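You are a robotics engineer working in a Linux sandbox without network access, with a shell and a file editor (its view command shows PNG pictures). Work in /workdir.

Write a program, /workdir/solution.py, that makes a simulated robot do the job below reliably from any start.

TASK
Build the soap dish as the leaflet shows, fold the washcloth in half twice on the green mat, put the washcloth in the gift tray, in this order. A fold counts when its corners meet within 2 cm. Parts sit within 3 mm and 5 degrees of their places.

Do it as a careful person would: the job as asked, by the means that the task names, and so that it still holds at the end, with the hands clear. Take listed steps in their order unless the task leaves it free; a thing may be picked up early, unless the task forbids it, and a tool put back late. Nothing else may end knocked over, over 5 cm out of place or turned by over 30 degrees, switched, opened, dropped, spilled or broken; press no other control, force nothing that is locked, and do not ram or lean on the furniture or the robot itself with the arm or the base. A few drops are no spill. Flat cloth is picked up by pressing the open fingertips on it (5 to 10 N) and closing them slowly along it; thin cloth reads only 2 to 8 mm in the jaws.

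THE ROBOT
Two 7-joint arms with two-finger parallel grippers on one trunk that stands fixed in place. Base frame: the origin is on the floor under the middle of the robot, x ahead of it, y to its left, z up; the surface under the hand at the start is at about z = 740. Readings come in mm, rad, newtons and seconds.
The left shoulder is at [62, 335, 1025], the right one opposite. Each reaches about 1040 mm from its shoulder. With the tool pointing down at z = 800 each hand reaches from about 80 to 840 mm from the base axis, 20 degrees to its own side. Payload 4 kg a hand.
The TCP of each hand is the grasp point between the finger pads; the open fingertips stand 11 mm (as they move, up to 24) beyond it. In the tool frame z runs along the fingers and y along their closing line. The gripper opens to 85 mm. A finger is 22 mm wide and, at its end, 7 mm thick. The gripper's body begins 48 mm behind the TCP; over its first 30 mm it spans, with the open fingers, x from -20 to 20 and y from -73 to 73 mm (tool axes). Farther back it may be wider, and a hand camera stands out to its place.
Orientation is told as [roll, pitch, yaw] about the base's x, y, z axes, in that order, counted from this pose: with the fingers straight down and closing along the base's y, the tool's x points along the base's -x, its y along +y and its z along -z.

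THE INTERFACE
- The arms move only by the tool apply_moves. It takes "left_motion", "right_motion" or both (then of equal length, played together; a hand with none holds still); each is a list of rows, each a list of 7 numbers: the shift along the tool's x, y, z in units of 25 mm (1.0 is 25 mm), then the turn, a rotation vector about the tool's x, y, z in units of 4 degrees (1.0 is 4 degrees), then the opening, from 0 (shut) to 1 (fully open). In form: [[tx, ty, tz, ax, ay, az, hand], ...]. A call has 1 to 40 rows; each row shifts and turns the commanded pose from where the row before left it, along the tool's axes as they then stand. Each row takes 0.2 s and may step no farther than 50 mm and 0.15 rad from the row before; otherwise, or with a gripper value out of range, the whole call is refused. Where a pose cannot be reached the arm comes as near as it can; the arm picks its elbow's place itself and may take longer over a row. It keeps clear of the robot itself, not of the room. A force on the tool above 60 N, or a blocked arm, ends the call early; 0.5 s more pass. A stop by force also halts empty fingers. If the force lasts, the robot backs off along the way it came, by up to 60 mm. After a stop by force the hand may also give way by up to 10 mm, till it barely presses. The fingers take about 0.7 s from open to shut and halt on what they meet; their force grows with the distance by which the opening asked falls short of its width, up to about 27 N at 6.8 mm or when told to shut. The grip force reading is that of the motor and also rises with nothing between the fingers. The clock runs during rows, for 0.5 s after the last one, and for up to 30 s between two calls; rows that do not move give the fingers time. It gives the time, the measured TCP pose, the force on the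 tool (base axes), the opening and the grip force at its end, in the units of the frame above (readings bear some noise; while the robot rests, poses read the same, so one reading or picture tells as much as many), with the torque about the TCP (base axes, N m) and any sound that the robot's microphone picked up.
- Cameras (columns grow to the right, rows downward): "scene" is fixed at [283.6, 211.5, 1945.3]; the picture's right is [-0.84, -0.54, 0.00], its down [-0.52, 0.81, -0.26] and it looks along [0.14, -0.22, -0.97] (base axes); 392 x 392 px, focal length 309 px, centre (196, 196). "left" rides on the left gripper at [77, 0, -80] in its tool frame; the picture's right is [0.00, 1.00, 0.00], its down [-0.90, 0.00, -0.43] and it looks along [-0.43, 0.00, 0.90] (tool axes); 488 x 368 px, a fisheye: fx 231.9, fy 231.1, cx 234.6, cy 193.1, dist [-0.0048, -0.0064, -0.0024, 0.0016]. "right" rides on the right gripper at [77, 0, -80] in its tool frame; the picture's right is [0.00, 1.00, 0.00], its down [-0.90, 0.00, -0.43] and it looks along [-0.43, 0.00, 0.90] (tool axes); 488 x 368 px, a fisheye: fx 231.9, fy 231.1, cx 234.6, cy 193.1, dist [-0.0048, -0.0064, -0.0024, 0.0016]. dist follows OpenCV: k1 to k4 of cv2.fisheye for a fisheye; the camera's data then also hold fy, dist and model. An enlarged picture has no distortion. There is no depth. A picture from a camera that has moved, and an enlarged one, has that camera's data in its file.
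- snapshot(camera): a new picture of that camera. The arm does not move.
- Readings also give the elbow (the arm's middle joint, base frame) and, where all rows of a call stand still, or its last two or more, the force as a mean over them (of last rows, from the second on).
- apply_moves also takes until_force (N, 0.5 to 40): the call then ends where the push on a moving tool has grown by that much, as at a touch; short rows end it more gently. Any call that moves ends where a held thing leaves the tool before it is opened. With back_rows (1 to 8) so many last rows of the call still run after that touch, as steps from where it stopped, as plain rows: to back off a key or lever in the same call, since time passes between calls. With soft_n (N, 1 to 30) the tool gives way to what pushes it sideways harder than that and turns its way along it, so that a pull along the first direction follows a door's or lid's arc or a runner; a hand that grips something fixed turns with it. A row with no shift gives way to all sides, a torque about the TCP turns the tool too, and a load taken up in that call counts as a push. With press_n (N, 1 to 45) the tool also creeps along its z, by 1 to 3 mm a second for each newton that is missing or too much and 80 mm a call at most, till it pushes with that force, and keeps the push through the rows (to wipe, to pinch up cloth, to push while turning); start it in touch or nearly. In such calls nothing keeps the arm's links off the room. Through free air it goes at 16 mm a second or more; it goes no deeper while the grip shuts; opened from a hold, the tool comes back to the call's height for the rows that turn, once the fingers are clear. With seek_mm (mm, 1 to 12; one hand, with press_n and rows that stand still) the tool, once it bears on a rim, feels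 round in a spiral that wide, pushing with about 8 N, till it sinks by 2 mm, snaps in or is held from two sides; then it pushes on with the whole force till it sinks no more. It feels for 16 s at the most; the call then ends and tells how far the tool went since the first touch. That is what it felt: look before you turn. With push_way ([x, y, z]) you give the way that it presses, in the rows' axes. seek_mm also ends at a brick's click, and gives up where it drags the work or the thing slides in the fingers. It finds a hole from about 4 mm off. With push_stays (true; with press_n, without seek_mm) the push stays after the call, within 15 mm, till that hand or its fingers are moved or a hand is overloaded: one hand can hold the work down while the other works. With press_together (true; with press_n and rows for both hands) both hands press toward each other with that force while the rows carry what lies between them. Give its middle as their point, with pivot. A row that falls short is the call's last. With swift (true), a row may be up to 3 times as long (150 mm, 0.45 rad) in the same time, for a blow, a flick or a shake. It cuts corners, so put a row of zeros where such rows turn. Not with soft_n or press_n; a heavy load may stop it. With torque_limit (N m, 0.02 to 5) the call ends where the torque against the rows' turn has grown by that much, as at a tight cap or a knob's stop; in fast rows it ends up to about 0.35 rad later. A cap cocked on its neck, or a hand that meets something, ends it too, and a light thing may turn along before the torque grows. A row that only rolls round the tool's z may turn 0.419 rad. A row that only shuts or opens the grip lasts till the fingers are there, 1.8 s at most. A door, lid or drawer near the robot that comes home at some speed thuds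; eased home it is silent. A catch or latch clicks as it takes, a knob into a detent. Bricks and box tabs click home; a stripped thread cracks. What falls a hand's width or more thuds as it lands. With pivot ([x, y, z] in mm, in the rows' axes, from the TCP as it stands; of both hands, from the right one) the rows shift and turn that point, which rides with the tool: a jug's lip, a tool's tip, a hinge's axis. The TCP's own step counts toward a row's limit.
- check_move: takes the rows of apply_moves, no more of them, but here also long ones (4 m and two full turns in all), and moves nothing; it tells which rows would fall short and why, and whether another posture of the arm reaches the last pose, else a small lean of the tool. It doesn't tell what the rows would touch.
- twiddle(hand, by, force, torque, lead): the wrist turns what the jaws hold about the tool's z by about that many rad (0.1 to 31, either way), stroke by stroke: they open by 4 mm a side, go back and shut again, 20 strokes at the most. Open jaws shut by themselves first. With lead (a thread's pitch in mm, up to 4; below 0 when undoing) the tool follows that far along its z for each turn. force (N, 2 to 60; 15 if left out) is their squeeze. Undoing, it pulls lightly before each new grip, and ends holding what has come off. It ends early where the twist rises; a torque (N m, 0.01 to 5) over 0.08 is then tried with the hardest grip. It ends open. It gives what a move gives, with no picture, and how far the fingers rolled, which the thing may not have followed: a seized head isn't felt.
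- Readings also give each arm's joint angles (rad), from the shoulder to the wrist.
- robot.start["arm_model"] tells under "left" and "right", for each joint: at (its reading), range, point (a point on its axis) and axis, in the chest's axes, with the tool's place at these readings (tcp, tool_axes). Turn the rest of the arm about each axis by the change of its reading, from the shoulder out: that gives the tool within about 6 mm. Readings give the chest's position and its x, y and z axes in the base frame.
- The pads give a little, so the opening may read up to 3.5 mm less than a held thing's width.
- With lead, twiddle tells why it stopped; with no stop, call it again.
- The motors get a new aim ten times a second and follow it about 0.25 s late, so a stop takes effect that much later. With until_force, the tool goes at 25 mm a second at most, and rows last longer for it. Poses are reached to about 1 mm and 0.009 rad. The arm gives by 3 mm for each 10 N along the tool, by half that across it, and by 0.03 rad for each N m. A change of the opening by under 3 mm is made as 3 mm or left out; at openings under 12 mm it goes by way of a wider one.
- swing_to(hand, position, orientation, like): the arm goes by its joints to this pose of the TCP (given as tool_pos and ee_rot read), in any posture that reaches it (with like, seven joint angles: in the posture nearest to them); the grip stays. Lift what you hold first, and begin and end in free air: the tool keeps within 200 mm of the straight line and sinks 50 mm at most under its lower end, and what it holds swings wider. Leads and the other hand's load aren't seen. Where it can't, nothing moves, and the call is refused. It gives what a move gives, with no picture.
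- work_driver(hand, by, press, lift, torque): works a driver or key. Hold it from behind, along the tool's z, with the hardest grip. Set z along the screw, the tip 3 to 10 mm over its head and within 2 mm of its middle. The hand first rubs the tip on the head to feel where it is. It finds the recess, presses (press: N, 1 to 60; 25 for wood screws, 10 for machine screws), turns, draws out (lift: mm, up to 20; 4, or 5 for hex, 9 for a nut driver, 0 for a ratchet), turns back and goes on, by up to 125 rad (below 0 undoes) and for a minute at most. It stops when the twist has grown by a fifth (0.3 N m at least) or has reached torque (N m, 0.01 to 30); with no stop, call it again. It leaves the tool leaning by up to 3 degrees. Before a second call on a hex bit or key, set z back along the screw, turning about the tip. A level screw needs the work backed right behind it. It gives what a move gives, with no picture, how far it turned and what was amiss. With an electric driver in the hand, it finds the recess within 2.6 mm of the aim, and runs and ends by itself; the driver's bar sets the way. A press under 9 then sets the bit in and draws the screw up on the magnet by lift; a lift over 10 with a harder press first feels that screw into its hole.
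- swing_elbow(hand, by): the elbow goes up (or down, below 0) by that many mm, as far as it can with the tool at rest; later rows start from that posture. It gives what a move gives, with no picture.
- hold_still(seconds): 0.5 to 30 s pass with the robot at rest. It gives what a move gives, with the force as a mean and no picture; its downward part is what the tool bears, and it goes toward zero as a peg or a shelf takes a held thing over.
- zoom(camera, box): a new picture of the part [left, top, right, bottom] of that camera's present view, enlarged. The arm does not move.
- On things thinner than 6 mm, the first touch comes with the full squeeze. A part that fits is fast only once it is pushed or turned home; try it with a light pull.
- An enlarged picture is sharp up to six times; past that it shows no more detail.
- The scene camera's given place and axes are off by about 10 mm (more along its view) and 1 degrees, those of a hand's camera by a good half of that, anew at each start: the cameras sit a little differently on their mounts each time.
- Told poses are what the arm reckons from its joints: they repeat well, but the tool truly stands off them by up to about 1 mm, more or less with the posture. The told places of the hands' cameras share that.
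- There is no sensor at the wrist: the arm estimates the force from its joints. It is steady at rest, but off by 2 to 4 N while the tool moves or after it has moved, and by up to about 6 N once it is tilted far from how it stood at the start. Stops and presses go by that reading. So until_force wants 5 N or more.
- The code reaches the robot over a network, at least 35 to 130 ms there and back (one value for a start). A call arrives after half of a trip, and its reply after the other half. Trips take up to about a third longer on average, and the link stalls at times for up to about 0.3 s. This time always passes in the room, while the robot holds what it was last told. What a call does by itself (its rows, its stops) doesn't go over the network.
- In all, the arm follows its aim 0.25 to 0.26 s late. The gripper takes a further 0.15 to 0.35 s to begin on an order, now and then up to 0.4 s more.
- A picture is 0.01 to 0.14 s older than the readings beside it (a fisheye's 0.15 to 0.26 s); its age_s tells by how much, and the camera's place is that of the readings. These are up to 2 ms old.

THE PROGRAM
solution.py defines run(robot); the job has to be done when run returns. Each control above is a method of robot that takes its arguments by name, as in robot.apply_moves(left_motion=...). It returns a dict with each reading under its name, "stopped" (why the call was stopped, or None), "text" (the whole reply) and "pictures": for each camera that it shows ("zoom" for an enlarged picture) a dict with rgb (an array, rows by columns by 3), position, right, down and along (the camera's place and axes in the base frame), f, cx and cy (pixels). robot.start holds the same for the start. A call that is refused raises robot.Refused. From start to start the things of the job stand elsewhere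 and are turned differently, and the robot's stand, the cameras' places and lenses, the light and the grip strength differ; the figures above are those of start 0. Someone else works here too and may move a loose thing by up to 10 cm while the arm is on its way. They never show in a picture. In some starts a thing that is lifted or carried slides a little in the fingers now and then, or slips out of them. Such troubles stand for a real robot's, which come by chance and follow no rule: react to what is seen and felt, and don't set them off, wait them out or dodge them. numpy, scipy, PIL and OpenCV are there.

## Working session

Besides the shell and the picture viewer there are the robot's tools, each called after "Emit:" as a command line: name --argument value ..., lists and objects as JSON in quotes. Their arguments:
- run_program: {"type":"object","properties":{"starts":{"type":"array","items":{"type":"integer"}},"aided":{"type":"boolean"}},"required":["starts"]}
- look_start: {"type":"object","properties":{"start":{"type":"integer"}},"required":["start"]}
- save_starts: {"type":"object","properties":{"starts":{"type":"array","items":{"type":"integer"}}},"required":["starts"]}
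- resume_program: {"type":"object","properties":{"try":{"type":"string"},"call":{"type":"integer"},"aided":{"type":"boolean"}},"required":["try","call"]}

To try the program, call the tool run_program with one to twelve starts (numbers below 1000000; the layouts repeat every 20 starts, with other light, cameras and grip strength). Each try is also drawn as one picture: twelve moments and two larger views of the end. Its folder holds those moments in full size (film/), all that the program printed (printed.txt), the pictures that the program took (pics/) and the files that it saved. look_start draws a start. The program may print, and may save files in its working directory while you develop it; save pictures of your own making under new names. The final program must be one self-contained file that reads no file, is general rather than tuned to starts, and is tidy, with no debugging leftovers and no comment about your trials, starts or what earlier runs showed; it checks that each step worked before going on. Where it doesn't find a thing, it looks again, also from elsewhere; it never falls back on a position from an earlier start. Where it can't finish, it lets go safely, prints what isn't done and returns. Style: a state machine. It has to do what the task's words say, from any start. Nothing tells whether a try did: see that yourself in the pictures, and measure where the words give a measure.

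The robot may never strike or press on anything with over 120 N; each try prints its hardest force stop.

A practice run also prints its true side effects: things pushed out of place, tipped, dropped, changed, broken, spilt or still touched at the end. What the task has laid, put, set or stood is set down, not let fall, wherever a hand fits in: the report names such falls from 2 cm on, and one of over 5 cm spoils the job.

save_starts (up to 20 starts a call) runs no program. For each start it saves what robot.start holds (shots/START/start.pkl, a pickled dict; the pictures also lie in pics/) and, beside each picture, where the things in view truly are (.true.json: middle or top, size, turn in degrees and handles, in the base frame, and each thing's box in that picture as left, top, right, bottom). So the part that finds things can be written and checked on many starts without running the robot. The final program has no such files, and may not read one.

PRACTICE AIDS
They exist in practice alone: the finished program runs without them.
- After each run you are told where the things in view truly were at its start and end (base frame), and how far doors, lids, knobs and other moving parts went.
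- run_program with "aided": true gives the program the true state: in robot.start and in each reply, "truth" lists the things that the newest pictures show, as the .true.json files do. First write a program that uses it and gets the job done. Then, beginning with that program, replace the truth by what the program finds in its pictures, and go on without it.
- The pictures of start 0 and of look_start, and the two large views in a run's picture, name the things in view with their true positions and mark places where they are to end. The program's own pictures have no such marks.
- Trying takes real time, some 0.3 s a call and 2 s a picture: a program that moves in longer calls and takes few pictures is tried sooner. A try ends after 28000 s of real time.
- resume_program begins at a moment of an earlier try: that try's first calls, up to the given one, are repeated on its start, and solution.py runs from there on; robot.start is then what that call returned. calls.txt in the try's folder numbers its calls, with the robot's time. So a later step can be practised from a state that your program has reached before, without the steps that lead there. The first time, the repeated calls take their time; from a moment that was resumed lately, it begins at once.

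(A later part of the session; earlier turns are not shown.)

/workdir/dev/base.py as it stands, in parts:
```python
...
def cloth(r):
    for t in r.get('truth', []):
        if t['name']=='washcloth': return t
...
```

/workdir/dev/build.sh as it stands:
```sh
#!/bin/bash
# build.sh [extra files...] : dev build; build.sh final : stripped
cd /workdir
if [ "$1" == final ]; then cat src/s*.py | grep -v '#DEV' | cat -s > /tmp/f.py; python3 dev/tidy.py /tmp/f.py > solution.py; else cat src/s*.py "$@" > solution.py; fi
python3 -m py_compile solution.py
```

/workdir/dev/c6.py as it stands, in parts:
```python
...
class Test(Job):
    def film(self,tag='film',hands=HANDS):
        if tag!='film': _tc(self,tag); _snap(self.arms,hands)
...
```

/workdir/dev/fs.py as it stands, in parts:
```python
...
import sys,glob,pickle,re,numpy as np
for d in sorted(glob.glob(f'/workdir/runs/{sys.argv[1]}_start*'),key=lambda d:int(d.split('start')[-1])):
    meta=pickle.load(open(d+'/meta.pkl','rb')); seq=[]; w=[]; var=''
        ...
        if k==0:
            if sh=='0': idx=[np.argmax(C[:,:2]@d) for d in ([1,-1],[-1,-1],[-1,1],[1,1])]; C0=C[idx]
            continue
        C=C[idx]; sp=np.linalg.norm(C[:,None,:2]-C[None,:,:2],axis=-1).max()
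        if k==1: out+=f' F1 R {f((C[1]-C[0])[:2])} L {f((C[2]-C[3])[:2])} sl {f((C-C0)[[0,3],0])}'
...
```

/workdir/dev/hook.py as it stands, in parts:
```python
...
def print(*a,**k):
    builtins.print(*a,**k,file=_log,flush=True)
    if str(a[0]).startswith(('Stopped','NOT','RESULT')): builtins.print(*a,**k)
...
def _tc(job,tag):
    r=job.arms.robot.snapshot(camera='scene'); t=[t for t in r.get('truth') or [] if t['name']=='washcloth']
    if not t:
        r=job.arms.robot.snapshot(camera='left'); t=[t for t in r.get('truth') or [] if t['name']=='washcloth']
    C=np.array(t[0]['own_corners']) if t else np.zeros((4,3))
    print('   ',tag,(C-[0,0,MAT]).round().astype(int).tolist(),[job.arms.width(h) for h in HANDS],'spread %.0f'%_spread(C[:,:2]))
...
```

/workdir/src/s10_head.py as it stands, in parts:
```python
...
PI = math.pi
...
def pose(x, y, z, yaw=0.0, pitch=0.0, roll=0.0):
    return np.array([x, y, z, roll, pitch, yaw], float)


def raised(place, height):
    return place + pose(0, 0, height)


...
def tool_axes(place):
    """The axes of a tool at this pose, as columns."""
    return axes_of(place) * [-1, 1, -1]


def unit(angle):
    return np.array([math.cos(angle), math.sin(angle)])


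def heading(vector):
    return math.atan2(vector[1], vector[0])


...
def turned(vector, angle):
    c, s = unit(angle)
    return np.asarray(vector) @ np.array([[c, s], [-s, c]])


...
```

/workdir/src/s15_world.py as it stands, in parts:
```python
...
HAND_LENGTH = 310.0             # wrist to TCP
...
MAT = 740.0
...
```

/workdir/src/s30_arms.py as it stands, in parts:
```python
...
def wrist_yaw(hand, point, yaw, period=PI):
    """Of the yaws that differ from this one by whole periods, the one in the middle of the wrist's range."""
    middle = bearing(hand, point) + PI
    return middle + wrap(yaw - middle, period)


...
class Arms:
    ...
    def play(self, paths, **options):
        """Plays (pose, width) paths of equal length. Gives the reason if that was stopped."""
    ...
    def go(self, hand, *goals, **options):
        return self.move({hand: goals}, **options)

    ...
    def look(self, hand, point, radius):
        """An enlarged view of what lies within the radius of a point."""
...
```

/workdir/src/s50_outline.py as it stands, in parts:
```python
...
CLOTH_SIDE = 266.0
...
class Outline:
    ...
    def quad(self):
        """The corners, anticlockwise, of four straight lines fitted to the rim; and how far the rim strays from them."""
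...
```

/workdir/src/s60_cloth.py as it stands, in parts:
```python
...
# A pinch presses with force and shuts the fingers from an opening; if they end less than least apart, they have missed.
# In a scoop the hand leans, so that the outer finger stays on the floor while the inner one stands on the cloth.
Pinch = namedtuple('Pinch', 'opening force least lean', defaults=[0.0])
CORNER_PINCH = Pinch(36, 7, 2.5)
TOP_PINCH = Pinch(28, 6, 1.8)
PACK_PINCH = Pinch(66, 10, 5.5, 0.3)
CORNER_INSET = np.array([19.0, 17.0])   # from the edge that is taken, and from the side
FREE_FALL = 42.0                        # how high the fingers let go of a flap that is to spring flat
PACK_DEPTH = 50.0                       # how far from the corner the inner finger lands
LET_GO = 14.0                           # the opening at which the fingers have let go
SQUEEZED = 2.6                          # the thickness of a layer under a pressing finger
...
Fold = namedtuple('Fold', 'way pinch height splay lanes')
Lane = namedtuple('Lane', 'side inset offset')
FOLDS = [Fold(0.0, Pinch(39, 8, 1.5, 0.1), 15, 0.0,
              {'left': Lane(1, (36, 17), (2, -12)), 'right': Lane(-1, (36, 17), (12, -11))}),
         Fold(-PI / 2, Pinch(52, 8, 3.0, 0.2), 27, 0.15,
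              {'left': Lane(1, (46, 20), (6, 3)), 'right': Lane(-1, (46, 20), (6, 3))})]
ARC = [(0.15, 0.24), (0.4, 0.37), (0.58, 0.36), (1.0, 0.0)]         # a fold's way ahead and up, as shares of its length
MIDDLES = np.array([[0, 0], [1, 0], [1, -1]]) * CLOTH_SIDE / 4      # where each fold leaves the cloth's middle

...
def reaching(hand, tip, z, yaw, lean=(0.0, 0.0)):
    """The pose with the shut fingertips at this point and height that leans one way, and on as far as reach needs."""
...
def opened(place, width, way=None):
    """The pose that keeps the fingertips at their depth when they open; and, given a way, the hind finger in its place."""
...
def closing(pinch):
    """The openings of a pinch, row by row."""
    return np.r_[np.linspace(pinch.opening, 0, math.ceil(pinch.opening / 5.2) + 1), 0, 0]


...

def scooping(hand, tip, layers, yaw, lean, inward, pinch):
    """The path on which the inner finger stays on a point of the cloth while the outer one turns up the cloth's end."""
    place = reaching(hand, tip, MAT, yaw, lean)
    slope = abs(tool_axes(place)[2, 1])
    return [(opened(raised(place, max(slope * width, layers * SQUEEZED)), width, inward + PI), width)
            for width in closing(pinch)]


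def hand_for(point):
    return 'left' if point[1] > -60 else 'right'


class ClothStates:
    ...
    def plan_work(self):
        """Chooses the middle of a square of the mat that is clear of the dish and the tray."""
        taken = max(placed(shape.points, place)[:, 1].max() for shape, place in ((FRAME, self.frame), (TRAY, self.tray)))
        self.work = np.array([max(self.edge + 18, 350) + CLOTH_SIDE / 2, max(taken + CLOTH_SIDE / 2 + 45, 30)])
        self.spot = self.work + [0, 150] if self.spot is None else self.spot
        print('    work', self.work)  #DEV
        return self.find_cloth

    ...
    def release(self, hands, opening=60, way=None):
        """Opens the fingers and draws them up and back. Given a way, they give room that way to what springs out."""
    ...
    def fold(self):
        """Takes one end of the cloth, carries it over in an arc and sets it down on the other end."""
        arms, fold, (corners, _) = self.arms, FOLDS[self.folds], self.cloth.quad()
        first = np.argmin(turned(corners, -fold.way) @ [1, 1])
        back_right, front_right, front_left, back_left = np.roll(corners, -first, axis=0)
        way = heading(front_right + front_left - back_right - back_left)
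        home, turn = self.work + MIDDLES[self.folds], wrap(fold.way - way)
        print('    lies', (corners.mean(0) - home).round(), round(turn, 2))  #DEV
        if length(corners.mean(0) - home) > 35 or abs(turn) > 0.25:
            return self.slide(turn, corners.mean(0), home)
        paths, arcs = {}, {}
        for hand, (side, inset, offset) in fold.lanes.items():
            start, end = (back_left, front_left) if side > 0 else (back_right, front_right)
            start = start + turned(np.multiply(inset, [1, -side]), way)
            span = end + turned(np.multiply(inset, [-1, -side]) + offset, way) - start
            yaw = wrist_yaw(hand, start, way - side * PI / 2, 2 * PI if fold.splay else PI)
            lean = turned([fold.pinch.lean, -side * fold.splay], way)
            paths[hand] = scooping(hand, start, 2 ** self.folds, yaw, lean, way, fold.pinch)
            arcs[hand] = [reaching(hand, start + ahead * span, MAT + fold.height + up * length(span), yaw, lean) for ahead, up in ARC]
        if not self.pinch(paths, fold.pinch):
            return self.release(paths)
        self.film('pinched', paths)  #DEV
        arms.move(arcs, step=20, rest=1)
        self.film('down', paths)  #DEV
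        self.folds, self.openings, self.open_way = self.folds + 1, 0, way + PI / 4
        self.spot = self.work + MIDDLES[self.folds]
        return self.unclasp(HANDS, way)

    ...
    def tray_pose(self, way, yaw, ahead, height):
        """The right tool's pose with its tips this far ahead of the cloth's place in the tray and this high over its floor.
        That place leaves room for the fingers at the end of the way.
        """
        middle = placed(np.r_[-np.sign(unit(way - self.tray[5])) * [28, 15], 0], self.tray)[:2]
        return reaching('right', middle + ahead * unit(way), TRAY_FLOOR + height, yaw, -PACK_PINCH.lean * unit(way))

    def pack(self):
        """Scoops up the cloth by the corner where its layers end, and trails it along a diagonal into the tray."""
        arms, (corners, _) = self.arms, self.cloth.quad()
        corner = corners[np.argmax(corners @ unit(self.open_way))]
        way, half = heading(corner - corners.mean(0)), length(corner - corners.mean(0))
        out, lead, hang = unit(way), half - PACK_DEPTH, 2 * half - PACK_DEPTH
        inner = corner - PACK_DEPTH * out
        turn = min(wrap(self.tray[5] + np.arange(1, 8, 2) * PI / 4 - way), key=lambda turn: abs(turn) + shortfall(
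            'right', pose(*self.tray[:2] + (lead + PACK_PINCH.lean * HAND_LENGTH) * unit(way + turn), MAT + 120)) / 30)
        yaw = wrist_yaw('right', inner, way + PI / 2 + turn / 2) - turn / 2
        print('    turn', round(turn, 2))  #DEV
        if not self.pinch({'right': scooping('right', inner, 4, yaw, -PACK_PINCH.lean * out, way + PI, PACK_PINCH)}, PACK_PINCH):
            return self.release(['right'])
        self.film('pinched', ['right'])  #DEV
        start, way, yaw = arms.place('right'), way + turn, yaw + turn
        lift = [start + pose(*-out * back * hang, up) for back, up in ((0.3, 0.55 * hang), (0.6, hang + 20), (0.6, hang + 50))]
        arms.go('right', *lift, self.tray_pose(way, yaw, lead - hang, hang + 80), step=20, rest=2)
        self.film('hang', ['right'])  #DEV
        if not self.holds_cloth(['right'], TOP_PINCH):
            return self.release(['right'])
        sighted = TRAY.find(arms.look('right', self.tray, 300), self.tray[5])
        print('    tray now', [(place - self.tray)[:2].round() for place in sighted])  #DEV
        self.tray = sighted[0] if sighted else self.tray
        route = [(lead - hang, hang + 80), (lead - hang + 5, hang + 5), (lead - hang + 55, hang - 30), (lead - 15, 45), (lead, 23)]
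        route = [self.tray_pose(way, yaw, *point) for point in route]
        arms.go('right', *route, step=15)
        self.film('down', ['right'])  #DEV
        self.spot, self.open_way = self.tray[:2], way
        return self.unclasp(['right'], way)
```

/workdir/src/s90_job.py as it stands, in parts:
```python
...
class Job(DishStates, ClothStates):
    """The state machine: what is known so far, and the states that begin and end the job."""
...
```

View /workdir/v/a.png

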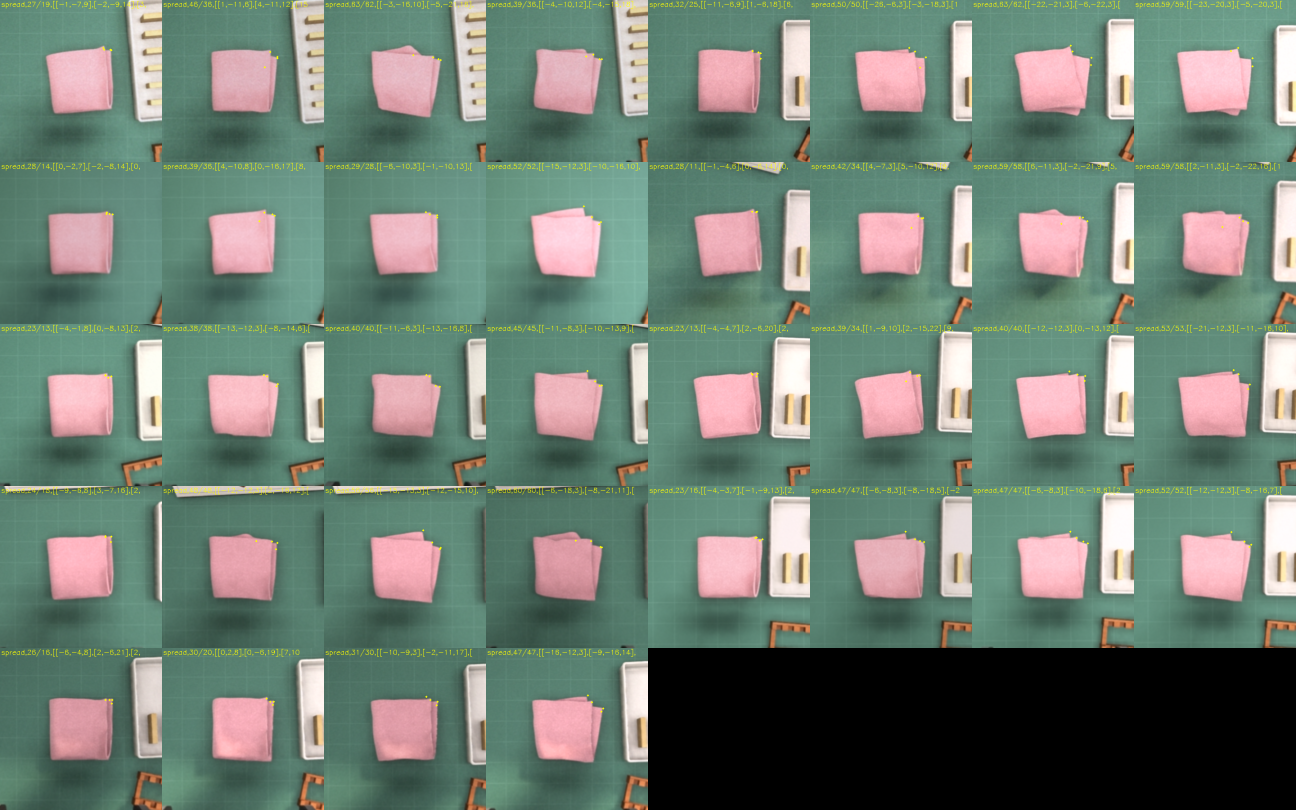

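```bash
cd /workdir; for d in runs/03[1-7]_*; do echo "== $d"; grep -E 'TRUE|before|pinched|hang|down|open ' $d/log.txt | cut -c1-135 | tail -8; done; cat dev/c7.py | head -30
```

```text
== runs/031_start2
    TRUE open 0.27 spread 24/15 [[-7, -5, 8], [-1, -4, 14], [1, 5, 27], [6, 3, 4]]
    before [[640, -103, 8], [646, -102, 14], [648, -93, 27], [653, -95, 4]] [84.8, 85.2] spread 15
    pinched [[642, -98, 45], [642, -100, 58], [642, -92, 71], [651, -94, 35]] [84.8, 11.2] spread 11
    hang [[573, -354, 230], [573, -357, 244], [573, -349, 257], [583, -352, 221]] [84.8, 11.2] spread 11
    down [[692, -475, 51], [691, -478, 64], [692, -470, 78], [702, -472, 42]] [84.8, 11.2] spread 13
    open [[697, -471, 59], [704, -467, 67], [705, -461, 79], [700, -469, 34]] [84.8, 85.2] spread 13
    TRUE open 0.22 spread 46/13 [[-4, -4, 59], [2, 0, 67], [4, 6, 79], [-2, -2, 34]]
== runs/032_start2
    TRUE open 0.27 spread 24/15 [[-7, -5, 8], [-1, -4, 14], [1, 5, 27], [6, 3, 4]]
    before [[640, -103, 8], [646, -102, 14], [648, -93, 27], [653, -95, 4]] [84.8, 85.2] spread 15
    pinched [[636, -96, 42], [641, -98, 54], [649, -93, 55], [656, -77, 14]] [84.8, 21.2] spread 28
    hang [[497, -3, 223], [503, -4, 234], [509, 0, 236], [520, 16, 197]] [84.8, 21.2] spread 30
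    down [[610, -122, 25], [616, -124, 36], [624, -120, 38], [633, -106, 3]] [84.8, 21.2] spread 28
    open [[610, -132, 10], [621, -132, 15], [627, -119, 21], [630, -120, 3]] [84.8, 85.2] spread 23
    TRUE open 0.26 spread 24/23 [[-12, -6, 10], [-1, -6, 15], [5, 7, 21], [8, 6, 3]]
== runs/033_start2
    TRUE open 0.27 spread 24/15 [[-7, -5, 8], [-1, -4, 14], [1, 5, 27], [6, 3, 4]]
    before [[640, -103, 8], [646, -102, 14], [648, -93, 27], [653, -95, 4]] [84.8, 85.2] spread 15
    pinched [[638, -99, 8], [641, -96, 13], [646, -82, 20], [650, -88, 4]] [84.8, 20.4] spread 19
    hang [[667, -198, 114], [677, -201, 122], [691, -196, 137], [681, -169, 78]] [84.8, 20.4] spread 32
    down [[603, -129, 9], [610, -127, 13], [617, -113, 23], [635, -114, 4]] [84.8, 20.4] spread 35
    open [[604, -129, 9], [611, -128, 13], [616, -114, 26], [635, -116, 5]] [84.8, 85.2] spread 34
    TRUE open 0.27 spread 34/34 [[-12, -7, 9], [-6, -6, 13], [0, 8, 26], [18, 6, 5]]
== runs/034_start2
    TRUE open 0.27 spread 24/15 [[-7, -5, 8], [-1, -4, 14], [1, 5, 27], [6, 3, 4]]
    before [[640, -103, 8], [646, -102, 14], [648, -93, 27], [653, -95, 4]] [84.8, 85.2] spread 15
    pinched [[640, -97, 55], [638, -98, 63], [640, -88, 71], [644, -97, 25]] [84.8, 10.8] spread 10
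    hang [[498, 4, 253], [496, 4, 262], [498, 13, 269], [496, 6, 215]] [84.8, 10.8] spread 9
    down [[615, -123, 42], [613, -123, 51], [615, -114, 58], [617, -120, 5]] [84.8, 10.8] spread 9
    open [[616, -129, 21], [621, -129, 26], [622, -119, 34], [629, -110, 3]] [84.8, 84.8] spread 23
    TRUE open 0.25 spread 33/23 [[-6, -7, 21], [-1, -7, 26], [0, 3, 34], [7, 12, 3]]
== runs/035_start2
    TRUE open 0.27 spread 24/15 [[-7, -5, 8], [-1, -4, 14], [1, 5, 27], [6, 3, 4]]
    before [[640, -103, 8], [646, -102, 14], [648, -93, 27], [653, -95, 4]] [84.8, 85.2] spread 15
    pinched [[638, -97, 54], [637, -97, 62], [640, -87, 69], [638, -98, 20]] [84.8, 15.6] spread 11
    hang [[496, 5, 252], [495, 5, 260], [498, 16, 268], [497, 5, 218]] [84.8, 15.6] spread 11
    down [[613, -124, 42], [613, -124, 50], [616, -113, 58], [614, -124, 8]] [84.8, 15.6] spread 11
    open [[613, -133, 20], [619, -130, 22], [622, -119, 31], [618, -126, 4]] [84.8, 85.2] spread 17
    TRUE open 0.26 spread 28/17 [[-6, -6, 20], [1, -3, 22], [4, 8, 31], [0, 1, 4]]
== runs/036_start2
    TRUE open 0.27 spread 24/15 [[-7, -5, 8], [-1, -4, 14], [1, 5, 27], [6, 3, 4]]
    before [[640, -103, 8], [646, -102, 14], [648, -93, 27], [653, -95, 4]] [84.8, 85.2] spread 15
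    pinched [[616, -81, 41], [622, -78, 44], [625, -73, 58], [625, -69, 34]] [84.8, 8.0] spread 15
    hang [[496, -5, 213], [502, -1, 217], [506, 4, 230], [506, 7, 206]] [84.8, 8.0] spread 16
    down [[591, -105, 30], [597, -102, 33], [601, -97, 47], [601, -94, 23]] [84.8, 8.0] spread 15
    open [[615, -131, 8], [619, -129, 12], [622, -119, 33], [622, -115, 3]] [84.8, 80.8] spread 17
    TRUE open 0.27 spread 30/17 [[-4, -8, 8], [0, -6, 12], [2, 4, 33], [2, 8, 3]]
== runs/037_start2
    TRUE open 0.27 spread 24/15 [[-7, -5, 8], [-1, -4, 14], [1, 5, 27], [6, 3, 4]]
    before [[640, -103, 8], [646, -102, 14], [648, -93, 27], [653, -95, 4]] [84.8, 85.2] spread 15
    pinched [[630, -80, 45], [648, -77, 62], [644, -59, 67], [642, -80, 34]] [84.8, 10.4] spread 25
    hang [[612, 26, 203], [630, 27, 220], [627, 45, 224], [625, 25, 192]] [84.8, 10.4] spread 24
    down [[606, -102, 35], [624, -102, 52], [622, -83, 56], [619, -103, 21]] [84.8, 10.4] spread 25
    open [[613, -135, 3], [620, -136, 14], [623, -124, 25], [621, -122, 3]] [84.8, 80.4] spread 15
    TRUE open 0.26 spread 27/15 [[-6, -6, 3], [1, -7, 14], [4, 5, 25], [2, 7, 3]]
P=dict(mode='corner',q=34,opening=85,force=6,drop=22)
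class Test(Job):
    def pack(self):
        arms=self.arms; h='right'; H=[h]; corners,_=self.cloth.quad(); mid=corners.mean(0)
        tipc=corners[np.argmax(corners@[1,-1])]; diag=heading(tipc-mid); size=length(tipc-mid)
        pinch=Pinch(P['opening'],P['force'],0,6,P['shut']); m=P['mode']
        if m=='corner': way=diag; spot=tipc-unit(way)*P['q']; close=way+PI/2; z=MAT+2; hang=2*size-P['q']
        if m=='centre': way=diag+PI; spot=2*mid-tipc-unit(way)*P['q']; close=way+PI/2; z=MAT+2; hang=2*size-P['q']
        if m=='middle': way=diag+P['dir']; spot=mid; close=way; z=MAT+18; hang=45
        yaw=wrist_yaw(h,spot,close+PI/2)
        place=touching(h,spot,z,yaw,pinch.opening)
        self.film('before',H); self.pinch({h:place},pinch); self.film('pinched',H)
        turn=wrap(self.tray[5]-(diag-PI/4),PI/2); way2=way+turn; yaw+=turn; ahead=unit(way2)
        goal=self.tray[:2]+turned(spot-mid,turn)
        up=hang+45
        R=lambda p,z: reaching(h,p,z,yaw)
        if m=='middle':
            arms.go(h,raised(arms.place(h),up),R(goal,MAT+up+30),step=20); self.film('hang',H)
            arms.go(h,R(goal,MAT+P['drop']),step=10); self.film('down',H)
        else:
            p=arms.place(h); back=goal-ahead*(hang+15)
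            arms.go(h,p+pose(*-unit(way)*0.3*hang,0.55*hang),p+pose(*-unit(way)*0.6*hang,up-25),R(back,MAT+up+15),step=20); self.film('hang',H)
            arms.go(h,R(back,MAT+hang+5),R(back+ahead*60,MAT+hang-30),R(goal-ahead*12,MAT+45),R(goal,MAT+P['drop']),step=15); self.film('down',H)
        p=arms.place(h); arms.play({h:[(p,w) for w in np.r_[np.linspace(20,85,8),85,85]]}); self.film('open',H)
        arms.go(h,raised(p,120),step=20); self.spot=self.tray[:2]
```

```bash
cd /workdir; cp -r src src_bak_1405; python3 - <<'E'
import re
p='src/s60_cloth.py'; s=open(p).read()
def rep(a,b):
    global s
    assert s.count(a)==1,(a,s.count(a)); s=s.replace(a,b)
rep("""# In a scoop the hand leans, so that the outer finger stays on the floor while the inner one stands on the cloth.
Pinch = namedtuple('Pinch', 'opening force least lean', defaults=[0.0])""",
"""# In a scoop the hand leans, so that the outer finger stays on the floor while the inner one stands on the cloth;
# leans tells how far at the beginning and at the end.
Pinch = namedtuple('Pinch', 'opening force least leans', defaults=[(0.0, 0.0)])""")
rep("PACK_PINCH = Pinch(66, 10, 5.5, 0.3)","PACK_PINCH = Pinch(80, 10, 5.5, (0.18, 0.5))")
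rep("PACK_DEPTH = 50.0 ","PACK_DEPTH = 60.0 ")
rep("""FOLDS = [Fold(0.0, Pinch(39, 8, 1.5, 0.1), 15, 0.0,
              {'left': Lane(1, (36, 17), (2, -12)), 'right': Lane(-1, (36, 17), (12, -11))}),
         Fold(-PI / 2, Pinch(52, 8, 3.0, 0.2), 27, 0.15,
              {'left': Lane(1, (46, 20), (6, 3)), 'right': Lane(-1, (46, 20), (6, 3))})]""",
"""FOLDS = [Fold(PI, Pinch(39, 8, 1.5, (0.1, 0.1)), 15, 0.0,
              {'left': Lane(-1, (36, 17), (3, 11)), 'right': Lane(1, (36, 17), (13, 10))}),
         Fold(-PI / 2, Pinch(52, 8, 3.0, (0.2, 0.2)), 27, 0.15,
              {'left': Lane(1, (46, 20), (6, -3)), 'right': Lane(-1, (46, 20), (6, -3))})]""")
rep("np.array([[0, 0], [1, 0], [1, -1]])","np.array([[0, 0], [-1, 0], [-1, -1]])")
rep("* CLOTH_SIDE / 4      #","* CLOTH_SIDE / 4    #")
a=s.index("def scooping("); b=s.index("def hand_for")
s=s[:a]+'''def scooping(hand, tip, layers, yaw, inward, pinch, aside=0.0):
    """The path on which the inner finger stays on a point of the cloth while the outer one turns up the cloth's end."""
    path = []
    for width in closing(pinch):
        lean = np.interp(-width, [-pinch.opening, 0], pinch.leans)
        place = reaching(hand, tip, MAT, yaw, turned([lean, aside], inward))
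        height = max(abs(tool_axes(place)[2, 1]) * width, layers * SQUEEZED)
        path.append((opened(raised(place, height), width, inward + PI), width))
    return path


'''+s[b:]
rep("max(self.edge + 18, 350) + CLOTH_SIDE / 2, max(taken + CLOTH_SIDE / 2 + 45, 30)]","max(self.edge + 15, 370) + CLOTH_SIDE / 2, max(taken + CLOTH_SIDE / 2 + 42, 5)]")
rep("""            lean = turned([fold.pinch.lean, -side * fold.splay], way)
            paths[hand] = scooping(hand, start, 2 ** self.folds, yaw, lean, way, fold.pinch)
""","""            paths[hand] = scooping(hand, start, 2 ** self.folds, yaw, way, fold.pinch, -side * fold.splay)
            lean = turned([fold.pinch.leans[1], -side * fold.splay], way)
""")
rep("self.folds + 1, 0, way + PI / 4","self.folds + 1, 0, way - PI / 4")
rep("-PACK_PINCH.lean * unit(way))","-PACK_PINCH.leans[1] * unit(way))")
rep("(lead + PACK_PINCH.lean * HAND_LENGTH)","(lead + PACK_PINCH.leans[1] * HAND_LENGTH)")
rep("scooping('right', inner, 4, yaw, -PACK_PINCH.lean * out, way + PI, PACK_PINCH)","scooping('right', inner, 4, yaw, way + PI, PACK_PINCH)")
open(p,'w').write(s)
E
cat > dev/p1.py <<'E'
START=int(os.getcwd().split('start')[-1])
# name, pinch, depth, release height, mode
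PV=[('A',Pinch(66,10,5,(0.3,0.3)),50,27,'open'),('B',Pinch(80,10,5,(0.18,0.5)),60,27,'open'),('C',Pinch(80,10,5,(0.18,0.5)),60,45,'open'),('D',Pinch(66,10,5,(0.22,0.55)),50,32,'open')]
NP=3
def _variant(n): return PV[(START+n)%len(PV)]
class Test(Job):
    def inspect_dish(self): return self.plan_work if self.work is None else None
    def find_cloth(self):
        if self.visits['find_cloth']>6+NP or self.arms.reading['t']>290: return None
        k=self.folds; nxt=Job.find_cloth(self)
        if k==0: return nxt
        self.folds=k; q=self.cloth.quad()[0]; hand=hand_for(self.spot)
        if q is None: return None
        for way in ([3*PI/4,-3*PI/4] if k==1 else [self.open_way]):
            print('    corner',k); self.arms.look(hand,[*(q[np.argmax(q@unit(way))]-20*unit(way)),MAT+10*k],80)
        if self.visits.get('pack',0)>=NP or k==2 and self.cloth.area>0.33*266**2: return None
        return self.fold if k==1 else self.pack
    def pack(self):
        name,pinch,depth,height,mode=_variant(self.visits['pack']-1); print('    variant',name); hand='right'
        arms,(corners,_)=self.arms,self.cloth.quad(); mid=corners.mean(0)
        way=heading(corners[np.argmax(corners@unit(self.open_way))]-mid); out=unit(way)
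        half=((corners-mid)@out).max()
        lead,hang=half-depth,2*half-depth; inner=mid+lead*out
        yaw=wrist_yaw(hand,inner,way+PI/2)
        if not self.pinch({hand:scooping(hand,inner,4,yaw,way+PI,pinch)},pinch): return self.release([hand])
        _tc(self,'pinched')
        goal=self.work+MIDDLES[2]+[30,20]; P=lambda a,h: reaching(hand,goal+a*out,MAT+h,yaw,-pinch.leans[1]*out)
        start=arms.place(hand)
        lift=[start+pose(*-out*back*hang,up) for back,up in ((0.3,0.55*hang),(0.6,hang+20),(0.6,hang+50))]
        arms.go(hand,*lift,P(lead-hang,hang+60),step=20,rest=2); self.film('hang',[hand])
        arms.go(hand,*[P(*p) for p in [(lead-hang+5,hang+5),(lead-hang+55,hang-30),(lead-15,max(45,height+10)),(lead,height)]],step=15); _tc(self,'laid')
        self.spot=goal
        place=arms.place(hand)-pose(*LET_GO/2*out,0); slope=abs(tool_axes(place)[2,1]); path=[]
        for w in np.r_[LET_GO,LET_GO,np.linspace(LET_GO,pinch.opening+4,12),pinch.opening+4,pinch.opening+4]:
            path.append((raised(opened(place,w,way),max(slope*w+5-height,0)),w))
        arms.play({hand:path}); _tc(self,'open')
        arms.go(hand,raised(arms.place(hand),100),step=25)
        return self.find_cloth
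def run(robot):
    j=Test(robot); j.run(j.get_ready)
E
python3 - <<'E'
p='/workdir/dev/fs.py'; s=open(p).read()
s=s.replace("C=C[idx]; sp=","C=C[idx]*M; sp=").replace("idx=[np.argmax(C[:,:2]@d) for d in ([1,-1],[-1,-1],[-1,1],[1,1])]; C0=C[idx]","idx=[np.argmax((C*M)[:,:2]@d) for d in ([1,-1],[-1,-1],[-1,1],[1,1])]; C0=C[idx]*M").replace("for d in sorted(glob","M=np.array([-1 if int(sys.argv[1])>48 else 1,1,1])\nfor d in sorted(glob",1)
open(p,'w').write(s)
E
bash dev/build.sh dev/hook.py dev/p1.py
```

```text
(no output)
```

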